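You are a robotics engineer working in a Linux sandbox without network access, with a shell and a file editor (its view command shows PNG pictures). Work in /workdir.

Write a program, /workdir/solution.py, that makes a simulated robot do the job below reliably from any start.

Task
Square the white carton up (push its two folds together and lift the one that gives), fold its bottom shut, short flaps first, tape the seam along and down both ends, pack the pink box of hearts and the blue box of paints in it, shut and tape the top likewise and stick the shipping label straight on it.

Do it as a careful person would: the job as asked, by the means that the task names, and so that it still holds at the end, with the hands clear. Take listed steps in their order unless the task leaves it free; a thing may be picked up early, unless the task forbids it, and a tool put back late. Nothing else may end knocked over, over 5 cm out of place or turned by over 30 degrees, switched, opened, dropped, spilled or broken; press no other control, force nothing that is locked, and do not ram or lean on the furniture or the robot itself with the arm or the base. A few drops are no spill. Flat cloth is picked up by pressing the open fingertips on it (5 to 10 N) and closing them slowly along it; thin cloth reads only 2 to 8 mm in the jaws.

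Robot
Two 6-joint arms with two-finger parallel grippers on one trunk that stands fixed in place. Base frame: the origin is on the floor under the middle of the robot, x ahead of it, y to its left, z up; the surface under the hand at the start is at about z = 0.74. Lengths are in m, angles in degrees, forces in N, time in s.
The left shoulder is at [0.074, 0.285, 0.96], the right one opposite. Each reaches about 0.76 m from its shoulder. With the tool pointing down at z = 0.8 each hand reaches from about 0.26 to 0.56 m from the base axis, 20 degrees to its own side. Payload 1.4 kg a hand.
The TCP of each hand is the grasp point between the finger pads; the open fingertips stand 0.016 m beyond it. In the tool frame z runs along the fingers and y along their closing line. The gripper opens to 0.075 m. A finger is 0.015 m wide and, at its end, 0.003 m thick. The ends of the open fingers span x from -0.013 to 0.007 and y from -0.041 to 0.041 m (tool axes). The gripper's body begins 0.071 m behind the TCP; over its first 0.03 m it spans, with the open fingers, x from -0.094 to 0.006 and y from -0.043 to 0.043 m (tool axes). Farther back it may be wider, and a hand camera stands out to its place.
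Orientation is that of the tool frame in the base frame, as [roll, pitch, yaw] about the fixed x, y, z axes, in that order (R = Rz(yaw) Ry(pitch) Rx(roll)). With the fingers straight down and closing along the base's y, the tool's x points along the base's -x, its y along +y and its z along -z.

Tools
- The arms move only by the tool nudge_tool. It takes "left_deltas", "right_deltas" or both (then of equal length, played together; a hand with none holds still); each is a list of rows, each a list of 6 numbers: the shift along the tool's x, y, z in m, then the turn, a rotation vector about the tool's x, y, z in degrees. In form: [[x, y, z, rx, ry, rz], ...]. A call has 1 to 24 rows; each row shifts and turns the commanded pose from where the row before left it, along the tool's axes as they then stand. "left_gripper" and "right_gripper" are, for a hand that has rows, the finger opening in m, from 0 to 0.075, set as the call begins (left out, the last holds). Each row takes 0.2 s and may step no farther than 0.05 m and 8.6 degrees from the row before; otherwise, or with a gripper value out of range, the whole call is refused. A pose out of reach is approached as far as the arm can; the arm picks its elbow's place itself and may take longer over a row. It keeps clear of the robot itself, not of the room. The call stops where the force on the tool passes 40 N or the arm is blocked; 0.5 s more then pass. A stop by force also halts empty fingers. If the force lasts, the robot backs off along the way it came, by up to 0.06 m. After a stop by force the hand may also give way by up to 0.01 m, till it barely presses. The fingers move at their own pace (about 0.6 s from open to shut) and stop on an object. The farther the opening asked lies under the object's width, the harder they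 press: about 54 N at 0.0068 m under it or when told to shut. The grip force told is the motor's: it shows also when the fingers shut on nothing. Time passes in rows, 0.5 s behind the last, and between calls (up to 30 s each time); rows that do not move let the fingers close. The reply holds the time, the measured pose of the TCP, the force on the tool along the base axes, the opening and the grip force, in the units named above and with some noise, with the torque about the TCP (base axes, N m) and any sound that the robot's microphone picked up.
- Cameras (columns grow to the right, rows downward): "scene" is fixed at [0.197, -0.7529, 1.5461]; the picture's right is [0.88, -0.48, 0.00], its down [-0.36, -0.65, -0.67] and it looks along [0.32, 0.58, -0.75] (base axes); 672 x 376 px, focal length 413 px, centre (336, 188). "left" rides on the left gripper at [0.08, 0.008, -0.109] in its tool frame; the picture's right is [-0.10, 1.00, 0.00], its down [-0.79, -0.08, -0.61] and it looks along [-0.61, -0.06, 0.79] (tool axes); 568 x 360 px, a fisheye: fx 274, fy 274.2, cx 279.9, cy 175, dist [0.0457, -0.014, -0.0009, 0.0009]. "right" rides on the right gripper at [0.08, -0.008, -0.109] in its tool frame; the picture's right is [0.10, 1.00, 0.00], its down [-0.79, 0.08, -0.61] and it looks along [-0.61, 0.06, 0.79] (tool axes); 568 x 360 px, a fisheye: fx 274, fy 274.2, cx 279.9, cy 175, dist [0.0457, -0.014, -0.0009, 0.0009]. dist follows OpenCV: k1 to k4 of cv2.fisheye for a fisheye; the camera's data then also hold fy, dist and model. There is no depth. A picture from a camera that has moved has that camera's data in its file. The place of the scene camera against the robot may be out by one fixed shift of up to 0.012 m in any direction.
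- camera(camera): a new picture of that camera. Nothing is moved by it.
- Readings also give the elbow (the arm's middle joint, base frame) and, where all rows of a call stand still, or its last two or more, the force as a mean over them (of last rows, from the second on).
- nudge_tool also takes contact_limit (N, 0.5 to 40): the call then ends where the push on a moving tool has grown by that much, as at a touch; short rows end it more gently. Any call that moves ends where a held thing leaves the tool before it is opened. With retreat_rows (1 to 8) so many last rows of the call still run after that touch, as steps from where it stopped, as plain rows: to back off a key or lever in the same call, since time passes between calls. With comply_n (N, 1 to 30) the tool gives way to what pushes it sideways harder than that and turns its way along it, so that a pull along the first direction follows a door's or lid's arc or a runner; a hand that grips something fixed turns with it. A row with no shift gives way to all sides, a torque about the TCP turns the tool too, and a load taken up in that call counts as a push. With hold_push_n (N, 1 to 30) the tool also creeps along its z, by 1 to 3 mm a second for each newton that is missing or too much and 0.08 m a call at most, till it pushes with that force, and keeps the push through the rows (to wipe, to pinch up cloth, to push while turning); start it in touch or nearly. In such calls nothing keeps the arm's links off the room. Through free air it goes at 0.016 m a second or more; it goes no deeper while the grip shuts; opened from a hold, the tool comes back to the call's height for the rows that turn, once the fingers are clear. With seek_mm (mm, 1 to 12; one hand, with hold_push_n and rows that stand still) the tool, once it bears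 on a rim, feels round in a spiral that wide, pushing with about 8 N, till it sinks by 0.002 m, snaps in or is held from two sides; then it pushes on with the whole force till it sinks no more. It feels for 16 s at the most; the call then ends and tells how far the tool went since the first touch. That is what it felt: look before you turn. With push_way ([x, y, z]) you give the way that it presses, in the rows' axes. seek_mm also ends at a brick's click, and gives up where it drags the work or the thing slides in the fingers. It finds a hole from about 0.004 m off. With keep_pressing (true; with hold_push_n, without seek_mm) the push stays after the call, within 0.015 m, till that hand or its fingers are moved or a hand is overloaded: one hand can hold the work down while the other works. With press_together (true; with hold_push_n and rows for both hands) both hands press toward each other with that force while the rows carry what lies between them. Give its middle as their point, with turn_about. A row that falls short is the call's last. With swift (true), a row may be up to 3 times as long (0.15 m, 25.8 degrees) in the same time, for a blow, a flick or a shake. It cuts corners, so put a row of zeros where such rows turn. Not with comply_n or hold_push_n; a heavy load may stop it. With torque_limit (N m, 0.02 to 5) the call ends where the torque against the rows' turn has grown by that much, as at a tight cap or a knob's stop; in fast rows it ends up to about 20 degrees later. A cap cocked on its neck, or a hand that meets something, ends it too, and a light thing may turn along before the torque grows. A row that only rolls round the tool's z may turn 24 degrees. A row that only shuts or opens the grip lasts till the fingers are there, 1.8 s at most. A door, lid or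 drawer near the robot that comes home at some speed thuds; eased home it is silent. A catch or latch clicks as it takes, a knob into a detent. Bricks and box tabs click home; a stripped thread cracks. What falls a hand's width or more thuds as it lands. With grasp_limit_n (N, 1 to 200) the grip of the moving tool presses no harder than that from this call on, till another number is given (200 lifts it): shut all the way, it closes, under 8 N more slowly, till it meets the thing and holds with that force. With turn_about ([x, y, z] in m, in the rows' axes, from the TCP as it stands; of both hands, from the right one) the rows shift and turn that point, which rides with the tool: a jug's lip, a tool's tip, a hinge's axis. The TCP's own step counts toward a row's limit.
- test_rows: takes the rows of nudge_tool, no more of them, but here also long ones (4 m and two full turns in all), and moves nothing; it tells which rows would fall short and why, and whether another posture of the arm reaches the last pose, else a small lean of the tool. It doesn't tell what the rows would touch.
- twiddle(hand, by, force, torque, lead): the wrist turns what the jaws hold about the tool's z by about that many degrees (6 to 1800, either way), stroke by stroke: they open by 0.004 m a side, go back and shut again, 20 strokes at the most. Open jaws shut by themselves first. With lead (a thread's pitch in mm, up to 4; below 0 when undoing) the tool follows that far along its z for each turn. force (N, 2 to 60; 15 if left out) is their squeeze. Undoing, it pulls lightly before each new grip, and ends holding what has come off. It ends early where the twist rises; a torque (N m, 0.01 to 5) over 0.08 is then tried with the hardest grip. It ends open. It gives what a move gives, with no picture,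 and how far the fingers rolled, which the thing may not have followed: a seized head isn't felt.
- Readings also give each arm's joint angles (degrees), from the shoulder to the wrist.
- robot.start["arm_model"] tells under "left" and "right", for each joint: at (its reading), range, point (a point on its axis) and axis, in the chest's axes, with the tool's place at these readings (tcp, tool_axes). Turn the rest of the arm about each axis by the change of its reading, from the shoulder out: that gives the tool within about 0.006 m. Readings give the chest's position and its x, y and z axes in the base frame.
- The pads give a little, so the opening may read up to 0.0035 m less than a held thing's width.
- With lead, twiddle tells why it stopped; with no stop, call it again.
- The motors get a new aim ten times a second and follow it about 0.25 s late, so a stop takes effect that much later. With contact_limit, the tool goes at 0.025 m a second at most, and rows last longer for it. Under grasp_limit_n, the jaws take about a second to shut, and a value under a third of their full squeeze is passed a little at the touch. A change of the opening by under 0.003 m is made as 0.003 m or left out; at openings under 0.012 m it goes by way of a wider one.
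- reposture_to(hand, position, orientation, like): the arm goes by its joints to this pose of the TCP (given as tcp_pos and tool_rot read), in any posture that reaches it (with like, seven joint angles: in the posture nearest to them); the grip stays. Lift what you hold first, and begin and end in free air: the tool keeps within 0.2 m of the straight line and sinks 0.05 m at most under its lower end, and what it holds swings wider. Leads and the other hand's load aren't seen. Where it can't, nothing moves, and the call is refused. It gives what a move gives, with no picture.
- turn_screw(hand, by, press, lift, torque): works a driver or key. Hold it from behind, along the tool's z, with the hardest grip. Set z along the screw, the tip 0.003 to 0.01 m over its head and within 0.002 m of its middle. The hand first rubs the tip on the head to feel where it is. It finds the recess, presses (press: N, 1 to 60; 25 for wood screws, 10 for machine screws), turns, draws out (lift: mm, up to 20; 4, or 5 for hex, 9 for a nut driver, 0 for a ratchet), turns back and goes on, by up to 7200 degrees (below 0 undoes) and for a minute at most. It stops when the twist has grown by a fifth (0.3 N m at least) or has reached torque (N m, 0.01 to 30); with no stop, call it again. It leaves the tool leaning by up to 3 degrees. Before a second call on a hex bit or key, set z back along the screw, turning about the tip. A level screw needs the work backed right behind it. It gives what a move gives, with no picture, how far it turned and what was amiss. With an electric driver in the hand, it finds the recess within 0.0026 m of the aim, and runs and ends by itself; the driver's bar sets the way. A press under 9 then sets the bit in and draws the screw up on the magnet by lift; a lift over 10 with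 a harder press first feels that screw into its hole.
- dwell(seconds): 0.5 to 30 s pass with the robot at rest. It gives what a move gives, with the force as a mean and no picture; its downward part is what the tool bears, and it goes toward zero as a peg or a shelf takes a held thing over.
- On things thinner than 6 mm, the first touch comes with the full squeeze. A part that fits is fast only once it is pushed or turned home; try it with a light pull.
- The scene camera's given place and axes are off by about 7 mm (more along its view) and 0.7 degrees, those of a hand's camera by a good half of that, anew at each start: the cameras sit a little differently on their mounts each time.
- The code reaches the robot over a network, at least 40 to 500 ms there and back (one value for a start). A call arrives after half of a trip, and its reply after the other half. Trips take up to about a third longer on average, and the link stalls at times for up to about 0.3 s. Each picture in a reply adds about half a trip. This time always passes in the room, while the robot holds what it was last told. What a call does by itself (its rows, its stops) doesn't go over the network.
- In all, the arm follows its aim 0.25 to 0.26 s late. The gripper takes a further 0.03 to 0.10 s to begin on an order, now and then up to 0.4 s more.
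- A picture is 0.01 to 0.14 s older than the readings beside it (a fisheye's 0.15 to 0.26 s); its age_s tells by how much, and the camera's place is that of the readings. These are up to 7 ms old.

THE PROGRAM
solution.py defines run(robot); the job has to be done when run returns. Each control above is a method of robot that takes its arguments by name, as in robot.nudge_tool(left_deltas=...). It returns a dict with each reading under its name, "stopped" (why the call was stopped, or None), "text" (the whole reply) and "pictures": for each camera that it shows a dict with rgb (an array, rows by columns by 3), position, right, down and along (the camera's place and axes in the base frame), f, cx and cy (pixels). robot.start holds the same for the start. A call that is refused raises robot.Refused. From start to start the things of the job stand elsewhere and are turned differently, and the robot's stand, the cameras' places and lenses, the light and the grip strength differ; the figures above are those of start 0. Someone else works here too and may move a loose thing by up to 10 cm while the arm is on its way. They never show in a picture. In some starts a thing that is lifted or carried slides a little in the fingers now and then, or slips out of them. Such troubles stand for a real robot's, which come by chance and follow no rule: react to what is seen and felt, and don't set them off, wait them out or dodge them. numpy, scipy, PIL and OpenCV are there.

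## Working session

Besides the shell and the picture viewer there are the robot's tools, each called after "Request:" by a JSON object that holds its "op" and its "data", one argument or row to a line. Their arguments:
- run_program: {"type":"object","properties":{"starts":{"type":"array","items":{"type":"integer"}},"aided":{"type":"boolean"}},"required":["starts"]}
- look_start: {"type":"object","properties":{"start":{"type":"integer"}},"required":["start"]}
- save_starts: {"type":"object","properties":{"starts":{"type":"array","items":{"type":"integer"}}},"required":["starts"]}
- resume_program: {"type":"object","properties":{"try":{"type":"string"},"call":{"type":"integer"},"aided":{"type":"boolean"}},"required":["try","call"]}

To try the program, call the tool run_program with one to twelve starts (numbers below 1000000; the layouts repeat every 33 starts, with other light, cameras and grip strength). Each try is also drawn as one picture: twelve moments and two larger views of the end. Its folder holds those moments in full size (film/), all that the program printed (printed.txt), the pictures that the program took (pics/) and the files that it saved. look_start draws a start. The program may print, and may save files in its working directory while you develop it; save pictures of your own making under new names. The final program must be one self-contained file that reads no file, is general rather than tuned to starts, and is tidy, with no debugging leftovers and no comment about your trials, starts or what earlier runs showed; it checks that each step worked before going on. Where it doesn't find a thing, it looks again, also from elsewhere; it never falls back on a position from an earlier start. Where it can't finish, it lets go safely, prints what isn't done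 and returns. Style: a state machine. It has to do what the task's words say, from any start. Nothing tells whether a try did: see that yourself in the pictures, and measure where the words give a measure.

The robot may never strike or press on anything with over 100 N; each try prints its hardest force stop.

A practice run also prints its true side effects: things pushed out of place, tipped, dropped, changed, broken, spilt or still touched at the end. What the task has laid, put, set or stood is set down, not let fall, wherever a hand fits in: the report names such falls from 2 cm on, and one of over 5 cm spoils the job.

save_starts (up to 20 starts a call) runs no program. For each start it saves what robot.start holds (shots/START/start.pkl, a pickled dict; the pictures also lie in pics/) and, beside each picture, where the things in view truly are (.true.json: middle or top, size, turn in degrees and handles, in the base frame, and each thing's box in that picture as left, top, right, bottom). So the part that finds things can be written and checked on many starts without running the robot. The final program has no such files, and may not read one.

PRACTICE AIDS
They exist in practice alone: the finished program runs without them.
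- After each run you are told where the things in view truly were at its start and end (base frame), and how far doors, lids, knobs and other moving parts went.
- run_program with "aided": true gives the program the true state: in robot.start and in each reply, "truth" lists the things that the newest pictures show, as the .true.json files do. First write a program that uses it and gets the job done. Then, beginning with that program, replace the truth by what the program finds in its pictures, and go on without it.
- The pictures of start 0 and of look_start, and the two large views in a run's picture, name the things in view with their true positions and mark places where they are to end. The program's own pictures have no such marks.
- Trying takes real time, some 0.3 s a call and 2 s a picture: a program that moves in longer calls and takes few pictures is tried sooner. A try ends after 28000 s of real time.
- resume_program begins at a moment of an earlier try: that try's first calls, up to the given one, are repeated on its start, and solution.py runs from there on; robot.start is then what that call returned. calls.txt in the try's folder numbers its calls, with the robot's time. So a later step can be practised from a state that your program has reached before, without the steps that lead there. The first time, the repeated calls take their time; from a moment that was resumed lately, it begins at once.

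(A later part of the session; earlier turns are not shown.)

Request:
{"op": "resume_program", "data": {
  "try": "032_start18",
  "call": 66,
  "aided": true
}}

```text
start 18: the program ran to its end; ended at 188 s after 30 calls; force stops 0; side effects: ro carton left bottom is still touched; ro carton right bottom is still touched; picture: runs/033_start18/film.png
truly, at the start (base frame, m): white carton middle [0.378, -0.111, 0.742], turned -94.0 degrees; pink box of hearts middle [0.339, 0.121, 0.76], turned 117.0 degrees; white carton inside top [0.334, -0.108, 0.813], turned -94.0 degrees; blue box of paints middle [0.488, 0.243, 0.757], turned -82.0 degrees; shipping label middle [0.629, 0.124, 0.815], turned -79.0 degrees; white carton front bottom flap middle [0.292, -0.105, 0.742], turned to 0.0 degrees (shut 90.0, open 0.0); white carton left bottom flap middle [0.298, -0.076, 0.748], turned to 0.0 degrees (shut 90.0, open 0.0); white carton back bottom flap middle [0.283, -0.245, 0.751], turned to 0.0 degrees (shut 90.0, open 0.0); white carton left wall middle [0.38, -0.081, 0.748], turned to 2.0 degrees (shut 90.0, open 0.0); white carton back wall middle [0.37, -0.25, 0.751], turned to 178.0 degrees (shut 90.0, open 0.0); white carton right bottom flap middle [0.285, -0.275, 0.744], turned to -0.0 degrees (shut 90.0, open 0.0); white carton right wall middle [0.368, -0.281, 0.744], turned to 2.0 degrees (shut 90.0, open 0.0); white carton left top flap middle [0.463, -0.086, 0.748], turned to 0.0 degrees (shut 90.0, open 0.0); white carton front top flap middle [0.465, -0.116, 0.742], turned to 0.0 degrees (shut 90.0, open 0.0); white carton back top flap middle [0.456, -0.256, 0.751], turned to 0.0 degrees (shut 90.0, open 0.0); red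 tape gun middle [0.455, -0.464, 0.769], turned 21.0 degrees
truly, at the end (base frame, m): white carton middle [0.311, -0.051, 0.861], turned -26.0 degrees; pink box of hearts middle [0.324, 0.15, 0.76], turned 93.0 degrees; white carton inside top [0.343, 0.014, 0.906], turned -26.0 degrees; blue box of paints middle [0.488, 0.243, 0.757], turned -82.0 degrees; shipping label middle [0.63, 0.124, 0.815], turned -79.0 degrees; white carton left bottom flap middle [0.283, 0.042, 0.9], turned to 103.9 degrees (shut 90.0, open 0.0); white carton back wall middle [0.377, 0.077, 0.861], turned to 91.6 degrees (shut 90.0, open 0.0); white carton left wall middle [0.253, 0.058, 0.861], turned to 88.4 degrees (shut 90.0, open 0.0); white carton right bottom flap middle [0.407, -0.016, 0.922], turned to 67.4 degrees (shut 90.0, open 0.0); white carton front bottom flap middle [0.311, -0.051, 0.948], turned to -1.3 degrees (shut 90.0, open 0.0); white carton front top flap middle [0.311, -0.051, 0.775], turned to -0.1 degrees (shut 90.0, open 0.0); white carton right wall middle [0.436, -0.031, 0.861], turned to 88.4 degrees (shut 90.0, open 0.0); white carton back bottom flap middle [0.376, 0.075, 0.948], turned to 3.7 degrees (shut 90.0, open 0.0); white carton left top flap middle [0.253, 0.057, 0.779], turned to 1.2 degrees (shut 90.0, open 0.0); white carton right top flap middle [0.436, -0.031, 0.779], turned to -0.0 degrees (shut 90.0, open 0.0); red tape gun middle [0.455, -0.464, 0.769], turned 21.0 degrees
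truly, parts that move: white carton front bottom flap turns from 90 (shut) to 0 (open) degrees: 0 at the start, -4.1 to 7.8 on the way, -1.3 at the end; white carton left bottom flap turns from 90 (shut) to 0 (open) degrees: 0 at the start, 0 to 128.3 on the way, 103.9 at the end; white carton back bottom flap turns from 90 (shut) to 0 (open) degrees: 0 at the start, -1.5 to 18.4 on the way, 3.7 at the end; white carton left wall turns from 90 (shut) to 0 (open) degrees: 2 at the start, 2 to 91.4 on the way, 88.4 at the end; white carton back wall turns from 90 (shut) to 0 (open) degrees: 178 at the start, 88.6 to 178 on the way, 91.6 at the end; white carton right bottom flap turns from 90 (shut) to 0 (open) degrees: -0 at the start, -4.7 to 128 on the way, 67.4 at the end; white carton right wall turns from 90 (shut) to 0 (open) degrees: 2 at the start, 2 to 91.4 on the way, 88.4 at the end; white carton left top flap turns from 90 (shut) to 0 (open) degrees: 0 at the start, 0 to 1.3 on the way, 1.2 at the end
7 -1.5 -2.7] r[ 0.403 -0.097  0.908] F[ 1.9  2.7 -9.5] BW=93 Fb=7 Lb=95 Rb=75 Bt=3 |[0.342, -0.076, 0.861] y-43 t90
#74 (0.0, 0.028) l[0.38  0.049 0.924] F[-4.8 -3.2  1. ] r[ 0.407 -0.099  0.907] F[  2.6   4.4 -11.4] BW=91 Bb=9 Fb=8 Lb=97 Rb=75 Bt=2 Ft=-2 |[0.343, -0.081, 0.861] y-41 t90
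#75 (0.015, 0.028) l[0.361 0.038 0.924] F[-3.4 -4.6 -1.1] r[ 0.406 -0.102  0.906] F[  2.8   5.1 -11.4] BW=90 Bb=12 Fb=7 Lb=97 Rb=75 Bt=2 Ft=-2 |[0.338, -0.09, 0.862] y-35 t90
#76 (0.03, 0.028) l[0.349 0.031 0.921] F[-4.1 -4.8 -1.7] r[ 0.405 -0.104  0.906] F[  2.8   5.3 -11.2] BW=89 Bb=16 Fb=6 Lb=101 Rb=76 Bt=2 Ft=-2 |[0.335, -0.094, 0.861] y-31 t90
#77 (0.04, 0.015) l[0.351 0.029 0.916] F[-4.3 -5.1 -3.3] r[ 0.405 -0.105  0.906] F[  2.8   5.5 -11.3] BW=89 Bb=18 Fb=6 Lb=107 Rb=76 Ft=-2 |[0.335, -0.095, 0.861] y-31 t90
#78 (0.045, 0.002) l[0.353 0.026 0.909] F[-3.2 -3.9 -5.8] r[ 0.405 -0.106  0.906] F[  2.6   5.1 -10.1] BW=89 Bb=18 Fb=5 Lb=113 Rb=76 |[0.334, -0.097, 0.861] y-30 t90
#81 rel l[0.38  0.036 0.979] F[-1.1  0.3  0.7] BW=90 Bb=7 Fb=3 Lb=68 Rb=70 Bt=2 Ft=-6 |[0.335, -0.097, 0.861] y-26 t90
   >> ['stopped in row 4 (left hand): the arm was blocked; the commanded pose is now the measured one']
#83 stop l[0.455 0.019 0.977] F[-0.1  0.1  0.1] BW=91 Bb=5 Lb=67 Rb=72 Bt=5 |[0.393, -0.114, 0.861] y-32 t90
#85 frontpre r[ 0.368 -0.12   0.977] F[-6.6  2.   1. ] BW=92 Bb=2 Lb=67 Rb=75 |[0.402, -0.117, 0.861] y-26 t90
#86 ('front', 22) l[0.452 0.02  0.979] F[ 0.8 -3.1 -1.4] r[ 0.425 -0.068  1.001] F[-4.   3.4 -2.9] BW=92 Bb=2 Lb=67 Rb=74 |[0.402, -0.118, 0.861] y-26 t90
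      i,z 0.05 0.078
#87 ('front', 54) l[0.452 0.02  0.979] F[ 1.3 -2.5 -1.6] r[ 0.428 -0.063  0.967] F[-3.1  4.1 -5.4] BW=92 Bb=2 Lb=67 Rb=74 |[0.402, -0.118, 0.861] y-25 t90
      i,z 0.055 0.045
#88 ('front', 75) l[0.452 0.021 0.979] F[ 1.4 -1.6 -1.2] r[ 0.432 -0.062  0.955] F[ -1.5   5.1 -10.5] BW=92 Bb=2 Lb=67 Rb=72 |[0.401, -0.118, 0.861] y-25 t90
      i,z 0.058 0.033
#89 ('front', 97) l[0.453 0.023 0.979] F[ 1.5 -1.1 -1.1] r[ 0.439 -0.063  0.949] F[  0.    5.9 -16.1] BW=92 Bb=2 Fb=-4 Lb=67 Rb=67 |[0.401, -0.118, 0.861] y-25 t90
      i,z 0.06 0.028
#90 frontrel l[0.453 0.023 0.979] F[ 1.5 -1.1 -1.1] r[ 0.467 -0.076  1.016] F[-3.2  3.6 -4.8] BW=92 Bb=2 Lb=67 Rb=67 |[0.401, -0.118, 0.861] y-25 t90
#93 over l[ 0.408 -0.044  0.967] F[ 5.1 -2.6 -2.1] BW=92 Bb=3 Lb=67 Rb=67 |[0.355, -0.074, 0.861] y-23 t90
#94 hold l[0.348 0.014 0.848] F[ 2.2 -1.1 -5.3] BW=92 Bb=4 Lb=104 Rb=67 |[0.311, -0.051, 0.861] y-26 t90
```

```bash
cd /workdir; ./pr 1 10; ./lp 6 -c 3 -s 0.8
```

```text
#68 pre l[0.391 0.064 1.008] F[ 1.3 -0.2 0.5] r[ 0.391 -0.11 1.004] F[-1.3 -0.9 3.3] BW=93 Bb=-2 Lb=67 Rb=67 |[0.339, -0.076, 0.861] y-44 t90
#69 pre l[0.403 0.053 0.983] F[ 2.2 -0.2 -0.8] r[ 0.38 -0.114 0.951] F[-0.5 -0.5 3.3] BW=93 Bb=-2 Lb=67 Rb=67 |[0.339, -0.076, 0.861] y-44 t90
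#70 down l[0.394 0.059 0.934] F[ 1.7 -1. -3.4] r[ 0.395 -0.104 0.909] F[ 2.3 2.6 -8.2] BW=93 Bb=-2 Fb=2 Lb=79 Rb=76 |[0.341, -0.077, 0.861] y-44 t90
#71 down l[0.396 0.057 0.925] F[ 0.7 -1.5 -2.7] r[ 0.403 -0.097 0.908] F[ 1.9 2.7 -9.5] BW=93 Fb=7 Lb=95 Rb=75 Bt=3 |[0.342, -0.076, 0.861] y-43 t90
#74 (0.0, 0.028) l[0.38 0.049 0.924] F[-4.8 -3.2 1. ] r[ 0.407 -0.099 0.907] F[ 2.6 4.4 -11.4] BW=91 Bb=9 Fb=8 Lb=97 Rb=75 Bt=2 Ft=-2 |[0.343, -0.081, 0.861] y-41 t90
#75 (0.015, 0.028) l[0.361 0.038 0.924] F[-3.4 -4.6 -1.1] r[ 0.406 -0.102 0.906] F[ 2.8 5.1 -11.4] BW=90 Bb=12 Fb=7 Lb=97 Rb=75 Bt=2 Ft=-2 |[0.338, -0.09, 0.862] y-35 t90
#76 (0.03, 0.028) l[0.349 0.031 0.921] F[-4.1 -4.8 -1.7] r[ 0.405 -0.104 0.906] F[ 2.8 5.3 -11.2] BW=89 Bb=16 Fb=6 Lb=101 Rb=76 Bt=2 Ft=-2 |[0.335, -0.094, 0.861] y-31 t90
#77 (0.04, 0.015) l[0.351 0.029 0.916] F[-4.3 -5.1 -3.3] r[ 0.405 -0.105 0.906] F[ 2.8 5.5 -11.3] BW=89 Bb=18 Fb=6 Lb=107 Rb=76 Ft=-2 |[0.335, -0.095, 0.861] y-31 t90
#78 (0.045, 0.002) l[0.353 0.026 0.909] F[-3.2 -3.9 -5.8] r[ 0.405 -0.106 0.906] F[ 2.6 5.1 -10.1] BW=89 Bb=18 Fb=5 Lb=113 Rb=76 |[0.334, -0.097, 0.861] y-30 t90
#81 rel l[0.38 0.036 0.979] F[-1.1 0.3 0.7] BW=90 Bb=7 Fb=3 Lb=68 Rb=70 Bt=2 Ft=-6 |[0.335, -0.097, 0.861] y-26 t90
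```

View /workdir/v/m.png

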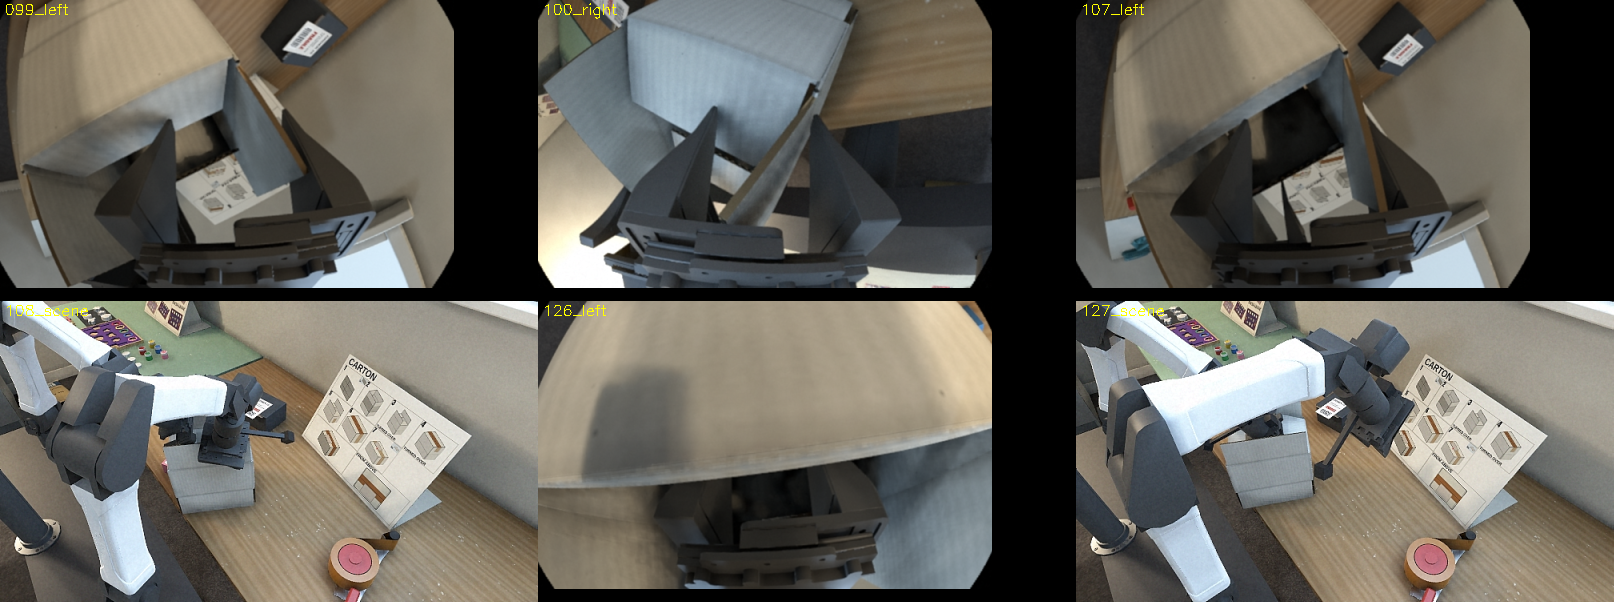

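```bash
cd /workdir && wc -l *.py && cat lib.py
```

```text
   28 cam.py
   33 dry.py
  126 exp.py
   51 kin.py
   13 lay.py
  107 lib.py
   18 mont.py
   32 solution.py
    4 t1.py
  412 total
import numpy as np, cv2, pickle, json, os
from kin import *
np.set_printoptions(precision=4,suppress=True,linewidth=200)
KP=np.array([80,80,80,10,10,10.]);Z=np.array([0,0,1.])
def P(*a): return np.array(a,float)
def tool(az,tilt,roll=0): return Rz(az)@Ry(-tilt)@DOWN@Rz(roll)
TIP=P(-0.003,0,0.016)
def tip(p,R,at=TIP): return (np.asarray(p,float)-R@at,R)
def truth(r): return {t['name']:t for t in r.get('truth',[])}
def brief(r):
    T=truth(r);o=[]
    for n,t in T.items():
        if 'now' in t:
            w=n.split()
            if len(w)>4 and abs(t['now'])<1.5: continue
            if len(w)==4 and w[2]!='back': continue
            o.append(w[2][0].upper()+(w[3][0] if len(w)>4 else 'W')+'=%.0f'%t['now'])
    s=' '.join(sorted(o,key=lambda a:(a[1],a[0])))
    for n in ('white carton',):
        if n in T: t=T[n];s+=f" |{t['centre']} y{t['yaw']:.0f} t{t['tilt']}"
    return s
def loaded(h,pose,F,at=TIP):
    "the command under which the tool stands at pose and pushes with F at the tool point `at`"
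    q,m=ik(h,*pose);F=np.asarray(F,float)
    W=np.r_[F,np.cross(pose[1]@np.asarray(at,float),F)]
    return fk(h,q+np.degrees(jac(h,q).T@W/KP))
def wrench(b,h,at=TIP):
    "force that the tool exerts at a point, from the joints' deflection"
    q=b.q(h);tau=KP*np.radians(ik(h,*b.cmd[h])[0]-q);J=jac(h,q);r=b.pose(h)[1]@np.asarray(at,float)
    Jp=J[:3]+np.cross(J[3:].T,r).T;w=1/np.array([0.4,1.5,1.2,0.15,0.1,0.1])
    return np.linalg.lstsq(Jp.T*w[:,None],tau*w,rcond=None)[0]
class Bot:
    def __init__(s,robot,resume=None):
        s.r=robot; s.last=robot.start; s.n=0; s.mem={}
        if resume:
            f=open(f'/workdir/runs/{resume[0]}/log.pkl','rb');s.n=resume[1]
            while True:
                e=pickle.load(f)
                if e['n']==s.n: break
            s.cmd=e['cmd'];s.last=e['last'];s.mem=e['mem']
        else: s.cmd={h:s.pose(h) for h in SIDE}
    def log(s,pic=None):
        s.n+=1
        with open('log.pkl','ab') as f: pickle.dump(dict(n=s.n,cmd=s.cmd,last={k:v for k,v in s.last.items() if k!='pictures'},mem=s.mem,pic=pic),f)
    def pose(s,h): return np.array(s.last[h+'_tcp_pos']),rpy(s.last[h+'_tool_rot'])
    def tip(s,h,at=TIP): p,R=s.pose(h);return p+R@at
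    def force(s,h): return np.array(s.last[h+'_contact_force'])
    def q(s,h): return np.array(s.last[h+'_joint angles'])[[0,1,3,4,5,6]]
    def rows(s,h,way,n):
        p,R=s.cmd[h];out=[]
        for (p1,R1),k in zip(way,n):
            p0,Ra=p,R;w=logR(Ra.T@R1)
            for i in range(1,k+1):
                pn=p0+(np.asarray(p1)-p0)*i/k;Rn=Ra@rv(w*i/k)
                out.append((list(R.T@(pn-p))+list(np.degrees(logR(R.T@Rn))),pn,Rn));p,R=pn,Rn
        return out
    def go(s,left=None,right=None,step=0.04,turn=8,grip=None,still=2,tag=None,**kw):
        W={h:(w if isinstance(w,list) else [w]) for h,w in (('left',left),('right',right)) if w is not None}
        m=len(next(iter(W.values())));n=[1]*m
        for h,way in W.items():
            p,R=s.cmd[h]
            for i,(p1,R1) in enumerate(way):
                n[i]=max(n[i],int(np.ceil(np.linalg.norm(p1-p)/step)),int(np.ceil(np.degrees(np.linalg.norm(logR(R.T@R1)))/turn)));p,R=np.asarray(p1),R1
        RW={h:s.rows(h,way,n) for h,way in W.items()}
        for h in RW:
            RW[h]+= [([0]*6,)+RW[h][-1][1:]]*still
            q,mm=min((ik(h,r[1],r[2]) for r in RW[h]),key=lambda a:a[1])
            if mm<0: raise RuntimeError(f'!! reach {h} {mm:.1f} {q.round()} {tag}')
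        N=sum(n)+still
        for a in range(0,N,24):
            args={h+'_deltas':[[float(x) for x in r[0]] for r in RW[h][a:a+24]] for h in RW}
            if grip:
                for h,g in grip.items(): args[h+'_gripper']=g
            s.last=s.r.nudge_tool(**args,**kw)
            for h in RW: s.cmd[h]=RW[h][a:a+24][-1][1:]
            odd=[l for l in s.last['text'].split('\n') if not l.startswith(('left_','right_','time_s','chest','left joints','right joints','stops so'))]
            if odd: print('   >>',odd)
            if s.last['stopped']:
                for h in RW: s.cmd[h]=s.pose(h)
            s.log()
            if s.last['stopped']: break
        if tag is not None: s.rep(tag,W)
        return s.last['stopped']
    def grip(s,tag=None,**g):
        kw={k:g.pop(k) for k in list(g) if k not in SIDE}
        s.go(**{h:s.cmd[h] for h in g},grip=g,still=0,tag=tag,**kw)
        return [s.last[h+'_finger_gap'] for h in g]
    def rep(s,tag,hands=SIDE):
        print(f"#{s.n} {tag}",' '.join(f"{h[0]}{s.tip(h).round(3)} F{wrench(s,h).round(1)}" for h in hands),brief(s.last))
    def fix(s,left=None,right=None,n=2,tag=None,**kw):
        A={h:a for h,a in (('left',left),('right',right)) if a is not None}
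        for i in range(n):
            W={}
            for h,(p,R) in A.items():
                pm,Rm=s.pose(h);pc,Rc=s.cmd[h]
                W[h]=(pc+(p-pm),R@Rm.T@Rc)
            s.go(**W,tag=tag if i==n-1 else None,**kw)
    def dwell(s,t,tag=None):
        s.last=s.r.dwell(seconds=t);s.log()
        if tag: s.rep(tag)
    def snap(s,*cams):
        for cam in cams:
            r=s.r.camera(camera=cam)
            pic=r['pictures'][cam]
            if 'truth' in r: s.last=dict(s.last,truth=r['truth'])
            s.log(dict({k:v for k,v in pic.items() if k!='rgb'},cam=cam))
        return pic
```

```bash
cd /workdir && cat exp.py && cat solution.py && cat kin.py && cat cam.py
```

```text
from lib import *
def mkvb(c,yaw,g=0.045):
    u=Rz(yaw)[:,0]
    def vb(th,Ft=4,Fr=5,back=0):
        t=np.radians(th);tau=np.radians(min(45,90-th/2))
        bb=g*np.sin(tau)/np.sin(t);a=g*np.cos(tau)+bb*np.cos(t)
        C=P(0.102+0.14*np.cos(t),0.004+0.14*np.sin(t))
        m=C+(P(-a,0)-bb*P(np.cos(t),np.sin(t)))/2
        R=tool(yaw+180,np.degrees(tau),90)
        F=Ft*(-np.sin(t)*u+np.cos(t)*Z)-Fr*(np.cos(t)*u+np.sin(t)*Z)
        return loaded('right',tip(c+u*m[0]+Z*m[1]-back*R[:,2],R),F)
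    return vb
def cpose(b):
    t=truth(b.last)['white carton'];return P(t['centre'][0],t['centre'][1],0.74),t['yaw']
def theta(b):
    T=truth(b.last)
    return 180-T['white carton back wall']['now'] if 'white carton back wall' in T else T['white carton left wall']['now']
def square(b,c,yaw):
    u=Rz(yaw)[:,0]
    RL=tool(yaw,38,-90);RR=tool(yaw+180,20)
    L=lambda du,z: tip(c+u*du+Z*z,RL)
    Rr=lambda du,z: tip(c+u*du+Z*z,RR)
    b.go(left=L(-0.125,0.06),right=Rr(0.26,0.08),grip={'left':0.0,'right':0.06})
    b.go(left=L(-0.115,0.0),right=Rr(0.258,0.003),still=3,step=0.02,tag='down')
    for F in (3,10,22):
        b.go(left=loaded('left',L(-0.115,0.0),u*max(0,F-2)-Z*8),right=loaded('right',Rr(0.235,0.0),-u*F-Z*1),step=0.01,tag=F)
    for z in (0.01,0.02,0.03,0.04,0.05,0.06):
        b.go(right=loaded('right',Rr(0.235,z),-u*F),step=0.01,tag=z)
        if theta(b)>8: break
    for a,F in ((25,16),(40,10),(55,5),(70,3),(85,2)):
        r=0.125;s,cs=np.sin(np.radians(a)),np.cos(np.radians(a))
        b.go(left=loaded('left',L(-0.12,0.0),-Z*8),right=loaded('right',Rr(0.085+r*cs+0.015,r*s),-(u*cs+Z*s)*F),step=0.01,tag=a)
    return L,Rr
def grasp_rev(G,al):
    a=np.radians(al);gx,gz=G[:,0],G[:,2]
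    return frame(-gz*np.cos(a)+gx*np.sin(a),x=gx*np.cos(a)+gz*np.sin(a))
def gunframe(d,gam):
    g=np.radians(gam);gx=-Z*np.cos(g)-d*np.sin(g);gy=-d*np.cos(g)+Z*np.sin(g)
    return np.column_stack([gx,gy,np.cross(gx,gy)])
def jway(b,h,*poses,n=8):
    q0=ik(h,*b.cmd[h])[0];out=[]
    for p in poses:
        q1=ik(h,*p)[0] if isinstance(p,tuple) else np.asarray(p,float)
        out+=[fk(h,q0+(q1-q0)*i/n) for i in range(1,n+1)];q0=q1
    return out
def gun(b):
    t=truth(b.last).get('red tape gun');return t and (t['centre'],t['yaw'],t['tilt'],t.get('handles'))
RLR=grasp_rev(np.eye(3),20).T@P(0.219,-0.029,0)
CG=RLR*0.45
def gunat(p,d,gam,F=P(0,0,0),W=5.5):
    G=gunframe(d,gam);R=grasp_rev(G,20);pose=(p-R@RLR,R)
    q,m=ik('right',*pose)
    Wr=np.r_[F+W*Z,np.cross(R@RLR,F)+np.cross(R@CG,W*Z)]
    return fk('right',q+np.degrees(jac('right',q).T@Wr/KP))
def roller(b):
    p,R=b.pose('right');return p+R@RLR
def arc(h,d,a,r,R,F=0,hand=None):
    a=np.radians(a);pose=tip(h+r*(np.sin(a)*d+np.cos(a)*Z),R)
    return loaded(hand,pose,F*(np.cos(a)*d-np.sin(a)*Z)) if F else pose
SH={'left':P(0.06,0.3,0.96),'right':P(0.06,-0.3,0.96)}
def radial(h,p,tilt,roll=0,daz=0):
    d=np.asarray(p)-SH[h];return tool(np.degrees(np.arctan2(d[1],d[0]))+daz,tilt,roll)
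def cframe(b,end='bottom'):
    "centre of the rim, unit vector along the seam (left wall -> right wall), across (front -> back)"
    T=truth(b.last);g={k:T.get(f'white carton {k} {end} flap') for k in ('front','back','left','right')}
    pv={k:P(*t['pivot']) for k,t in g.items() if t}
    if 'front' in pv and 'back' in pv: c=(pv['front']+pv['back'])/2
    else: c=(pv['left']+pv['right'])/2+0.004*Z
    u=unit(P(*(g['back'] or g['front'])['axis'])*[1,1,0])
    if u[0]<0: u=-u
    return c,u,np.cross(Z,u)
def foldpair(b,c,e,half,path,tilt=32,off=P(0,0,0),tag='f'):
    "left hand works on the flap at c+e*half, right hand on the opposite one"
    H={'left':(c+e*half+off,-e),'right':(c-e*half-off,e)}
    R={h:radial(h,H[h][0],tilt) for h in H}
    at=lambda h,i,z: tip(H[h][0]+H[h][1]*i+Z*z,R[h])
    b.go(**{h:jway(b,h,at(h,-0.04,0.10),at(h,-0.035,0.05),n=5) for h in H},grip={h:0.0 for h in H},tag=tag+'pre')
    b.fix(**{h:at(h,-0.03,0.05) for h in H},n=1,tag=tag+'fix')
    for i,z in path:
        b.go(**{h:at(h,i,z) for h in H},step=0.015,tag=(tag,i,z))
    return at
DRY=bool(os.environ.get('DRY'))
def azim(v): return np.degrees(np.arctan2(v[1],v[0]))
def push(b,h,hinge,d,R,a0=-30,a1=118,r=0.05,tag='p',F=3):
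    b.go(**{h:jway(b,h,arc(hinge,d,min(a0,-20),0.10,R),n=5)+[arc(hinge,d,a0,0.058,R)]},grip={h:0.0})
    b.fix(**{h:arc(hinge,d,a0,0.056,R)},n=1,tag=tag+'pre')
    for A in np.array_split(np.arange(a0+10,a1+1,10),4):
        b.go(**{h:[arc(hinge,d,a,r,R,F if a>15 else 0,h) for a in A]},step=0.015,tag=(tag,A[-1]))
    b.go(**{h:[arc(hinge,d,a,r,R) for a in (90,60,30)]+[arc(hinge,d,10,0.10,R)]},tag=tag+'rel')
def stop(b,h,hinge,d,R,out=0.012,gap=0.0,tag='stop'):
    b.go(**{h:jway(b,h,tip(hinge-d*0.05+Z*0.10,R),n=5)+[tip(hinge-d*0.04-Z*0.012,R)]},grip={h:gap})
    b.fix(**{h:tip(hinge-d*out-Z*0.015,R)},n=2,tag=tag)
def track(b,h,poses,at=TIP,cap=0.04,gain=0.8,tag=None,other=None,off=None):
    "follow poses with integral action on the measured tip"
    off=np.zeros(3) if off is None else off
    for k,f in enumerate(poses):
        p,R=f() if callable(f) else f
        b.go(**{h:(p+off,R)},step=0.015,still=1)
        p,R=f() if callable(f) else f
        off=off+gain*(p+R@at-b.tip(h,at));off*=min(1,cap/max(1e-6,np.linalg.norm(off)))
        if tag: b.rep((tag,k,off.round(3).tolist()))
    return off
OTHER={'left':'right','right':'left'}
def padpush(b,h,hinge,d,R,a1,gap=0.06,r=0.05,F=6.5,Fh=2.5,tag='p',approach=True):
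    AT=TIP+P(0,np.sign(-d@R[:,1])*gap/2,0);o=OTHER[h]
    def at(a,r,F=0):
        a=np.radians(a);pose=tip(hinge+r*(np.sin(a)*d+np.cos(a)*Z),R,AT)
        return loaded(h,pose,F*(np.cos(a)*d-np.sin(a)*Z),AT)
    pre=tip(hinge-d*0.025+Z*0.053,R,AT)
    if approach: b.go(**{h:jway(b,h,(pre[0]+Z*0.05,R),n=5)+[pre]},grip={h:gap})
    else: b.go(**{h:pre},grip={h:gap})
    b.fix(**{h:pre},n=1,tag=tag+'pre')
    hold=b.cmd[o];base=b.pose(o)
    def hp(a):
        p,Rr=loaded(o,base,-d*Fh*np.clip(min(a/15,np.cos(np.radians(a))*1.2),0,1))
        return hold[0]+p-base[0],Rr@base[1].T@hold[1]
    for A in np.array_split(np.linspace(0,a1,int(a1/9)),4):
        b.go(**{h:[at(a,r+0.003*(a<20),F*min(1,0.3+a/30)) for a in A],o:[hp(a) for a in A]},step=0.015,tag=(tag,round(A[-1])))
        print('      i,z',((b.tip(h,AT)-hinge)@d).round(3),(b.tip(h,AT)-hinge)[2].round(3))
    p=b.tip(h,AT)
    b.go(**{h:[tip(p+Z*0.02,R,AT),tip(p*[1,1,0]+Z*(hinge[2]+0.06),R,AT)],o:[hold,hold]},tag=tag+'rel')
def pinchflap(b,h,p,R,tag='pinch'):
    b.go(**{h:jway(b,h,tip(p+Z*0.07,R),n=5)+[tip(p,R)]},grip={h:0.06})
    b.fix(**{h:tip(p,R)},n=1)
    b.grip(**{h:0.0});b.go(**{h:(b.cmd[h][0]-Z*0.012,b.cmd[h][1])},tag=tag)
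def pad(R,d,gap): return TIP+P(0,np.sign(-d@R[:,1])*gap/2,0)
import sys; sys.path.insert(0,'/workdir')
from exp import *
def run(robot):
    b=Bot(robot,('032_start18',66))
    fr=lambda: cframe(b) if not DRY else (P(0.39,-0.025,0.916),Rz(-44)[:,0],Rz(46)[:,0])
    c,u,v=fr();phi=azim(u)
    RL=rv(u*np.radians(25))@tool(phi,32);RR=rv(u*np.radians(22))@tool(phi+180,18)
    hb=c+v*0.072-u*0.055;hf=c-v*0.072+u*0.055
    AL=pad(RL,-v,0.075);AR=pad(RR,v,0.06)
    L=lambda i,z,F=P(0,0,0): loaded('left',tip(hb-v*i+Z*z,RL,AL),F,AL)
    Rr=lambda i,z,F=P(0,0,0): loaded('right',tip(hf+v*i+Z*z,RR,AR),F,AR)
    b.go(left=tip(c-u*0.15+Z*0.11,tool(phi,35)),right=tip(c+u*0.05+Z*0.1,tool(phi+90,35)))
    b.go(left=jway(b,'left',L(-0.03,0.115)),right=jway(b,'right',Rr(-0.02,0.085)),grip={'left':0.075,'right':0.06},tag='pre')
    b.fix(left=L(-0.028,0.075),right=Rr(-0.02,0.03),n=1,tag='pre')
    b.go(left=L(-0.025,0.028,-Z*2),right=Rr(-0.008,-0.026,-Z*2),step=0.015,tag='down')
    b.fix(left=L(-0.022,0.028),right=Rr(-0.003,-0.024),n=1,tag='down')
    b.snap('left','right')
    r0=b.cmd['right']
    for i,z,F in ((0.0,0.028,-v*3-Z*2),(0.015,0.028,-v*5-Z*3),(0.03,0.028,-v*5-Z*5),(0.04,0.015,-v*3-Z*7),(0.045,0.002,-Z*10)):
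        b.go(left=L(i,z,F),right=(r0[0]+v*0.008*(z>0.01),r0[1]),step=0.01,tag=(i,z))
    b.snap('left','scene')
    b.go(left=[L(0.035,0.03),L(0.02,0.06),L(0.0,0.09)],tag='rel')
    c,u,v=fr();phi=azim(u);R=tool(phi,32);h=c+v*0.072
    b.go(left=[tip(h+v*0.04+Z*0.06,R),tip(h+v*0.03-Z*0.015,R)],grip={'left':0.0})
    b.fix(left=tip(h+v*0.006-Z*0.015,R),n=1,tag='stop')
    padpush(b,'right',c-v*0.072+u*0.03,v,RR,97,gap=0.04,F=7,tag='front',approach=False)
    c,u,v=fr();phi=azim(u)
    b.go(left=tip(h+v*0.04+Z*0.08,R),right=tip(c-v*0.2+u*0.1+Z*0.1,tool(10,25)))
    R=tool(phi,45);p=c-u*0.03
    b.go(left=tip(p+Z*0.06,R),grip={'left':0.05});b.fix(left=tip(p+Z*0.055,R),n=1,tag='over')
    b.go(left=loaded('left',tip(p+Z*0.003,R),-Z*14),step=0.01,tag='hold')
    b.snap('left','scene')
import numpy as np
from scipy.spatial.transform import Rotation as Rot
def rv(v): return Rot.from_rotvec(v).as_matrix()
def logR(R): return Rot.from_matrix(R).as_rotvec()
def rpy(a): return Rot.from_euler('xyz',a,degrees=True).as_matrix()
def unit(v):
    v=np.asarray(v,float); return v/np.linalg.norm(v)
def Rx(d): return rv([np.radians(d),0,0])
def Ry(d): return rv([0,np.radians(d),0])
def Rz(d): return rv([0,0,np.radians(d)])
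def frame(z,x=None,y=None):
    z=unit(z)
    if x is None: x=np.cross(y,z)
    x=unit(np.asarray(x,float)-z*np.dot(x,z))
    return np.column_stack([x,np.cross(z,x),z])
DOWN=np.diag([-1.,1,-1])
SIDE={'left':1,'right':-1}
LO=np.array([-148,-88,2,-88,2,-118.]);HI=np.array([173,118,175,88,178,118.])
R0=np.array([[0,0,1],[0,1,0],[-1,0,0.]])
def fk(h,q,full=False):
    s=SIDE[h]
    R=Rz(-s*q[0]); o=np.array([0.06,0.3*s,0.96]); P=[o];A=[np.array([0,0,-s*1.])]
    p=o+R@[0.02,0,0]; P.append(p);A.append(R[:,1])
    R=R@Ry(q[1]); p=p+R@[0,0,0.264]; P.append(p);A.append(R[:,1])
    R=R@Ry(q[2]-90); p=p+R@[0.245,0,0.06]; P.append(p);A.append(R[:,1])
    R=R@Ry(q[3]); p=p+R@[0.074,0,0]; P.append(p);A.append(s*R[:,2])
    R=R@Rz(s*(q[4]-90)); P.append(p);A.append(-s*R[:,0])
    R=R@Rx(-s*q[5]); p=p+R@[0.1663,0,-0.044]
    if full: return p,R@R0,np.array(P),np.array(A)
    return p,R@R0
def ik(h,p,R):
    """joint angles and the margin (deg) to the nearest limit; margin<0: out of reach"""
    s=SIDE[h]
    w=np.asarray(p)-R@[0.044,0,0.1663]-[0.06,0.3*s,0.96]
    a=np.arctan2(w[1],w[0]); r=np.hypot(w[0],w[1])-0.02
    c,sn=np.cos(a),np.sin(a)
    M=np.array([[c,sn,0],[-sn,c,0],[0,0,1]])@R@R0.T
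    yaw=np.arcsin(np.clip(M[1,0],-1,1)); pitch=np.arctan2(-M[2,0],M[0,0]); roll=np.arctan2(-M[1,2],M[1,1])
    if pitch<-np.pi/2: pitch+=2*np.pi
    x=r-0.074*np.cos(pitch); z=w[2]+0.074*np.sin(pitch)
    L1,L2=0.264,np.hypot(0.245,0.06); d=np.hypot(x,z)
    ce=(d*d-L1*L1-L2*L2)/(2*L1*L2)
    e=np.arccos(np.clip(ce,-1,1))
    q2=np.arctan2(x,z)-np.arctan2(L2*np.sin(e),L1+L2*np.cos(e))
    q3=e+np.arctan2(0.06,0.245)
    q=np.degrees([-s*a,q2,q3,pitch-q2-q3+np.pi/2,np.pi/2+s*yaw,-s*roll])
    m=min((q-LO).min(),(HI-q).min(),(L1+L2-d)*500)
    return q,m
def jac(h,q):
    p,R,Pn,A=fk(h,q,True)
    return np.vstack([np.cross(A,p-Pn).T,A.T])
import numpy as np,cv2
def axes(pic): return np.array([pic['right'],pic['down'],pic['along']],float)
def project(pic,P):
    c=(np.asarray(P,float)-pic['position'])@axes(pic).T
    if pic.get('model')=='fisheye':
        r=np.hypot(c[...,0],c[...,1])+1e-12; t=np.arctan2(r,c[...,2]); k=pic['dist'];t2=t*t
        s=t*(1+t2*(k[0]+t2*(k[1]+t2*(k[2]+t2*k[3]))))/r
        s=np.where(t<1.5,s,1e3)
        return np.stack([pic['cx']+pic['f']*s*c[...,0],pic['cy']+pic['fy']*s*c[...,1]],-1)
    z=np.maximum(c[...,2],1e-3)
    return np.stack([pic['cx']+pic['f']*c[...,0]/z,pic['cy']+pic['f']*c[...,1]/z],-1)
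def rays(pic,uv):
    uv=np.asarray(uv,float)
    x=(uv[...,0]-pic['cx'])/pic['f'];y=(uv[...,1]-pic['cy'])/pic.get('fy',pic['f'])
    if pic.get('model')=='fisheye':
        d=np.hypot(x,y)+1e-12;t=d.copy();k=pic['dist']
        for _ in range(8):
            t2=t*t;t=d/(1+t2*(k[0]+t2*(k[1]+t2*(k[2]+t2*k[3]))))
        c=np.stack([np.sin(t)*x/d,np.sin(t)*y/d,np.cos(t)],-1)
    else:
        c=np.stack([x,y,np.ones_like(x)],-1);c/=np.linalg.norm(c,axis=-1,keepdims=True)
    return c@axes(pic)
def onz(pic,uv,z):
    d=rays(pic,uv);return pic['position']+d*((z-pic['position'][2])/d[...,2:3])
def topview(pic,z=0.74,x=(0.1,1.0),y=(-0.8,0.6),res=0.004):
    X,Y=np.meshgrid(np.arange(x[1],x[0],-res),np.arange(y[1],y[0],-res),indexing='ij')
    uv=project(pic,np.stack([X,Y,np.full_like(X,z)],-1)).astype(np.float32)
    return cv2.remap(pic['rgb'],uv[...,0],uv[...,1],cv2.INTER_LINEAR)
```

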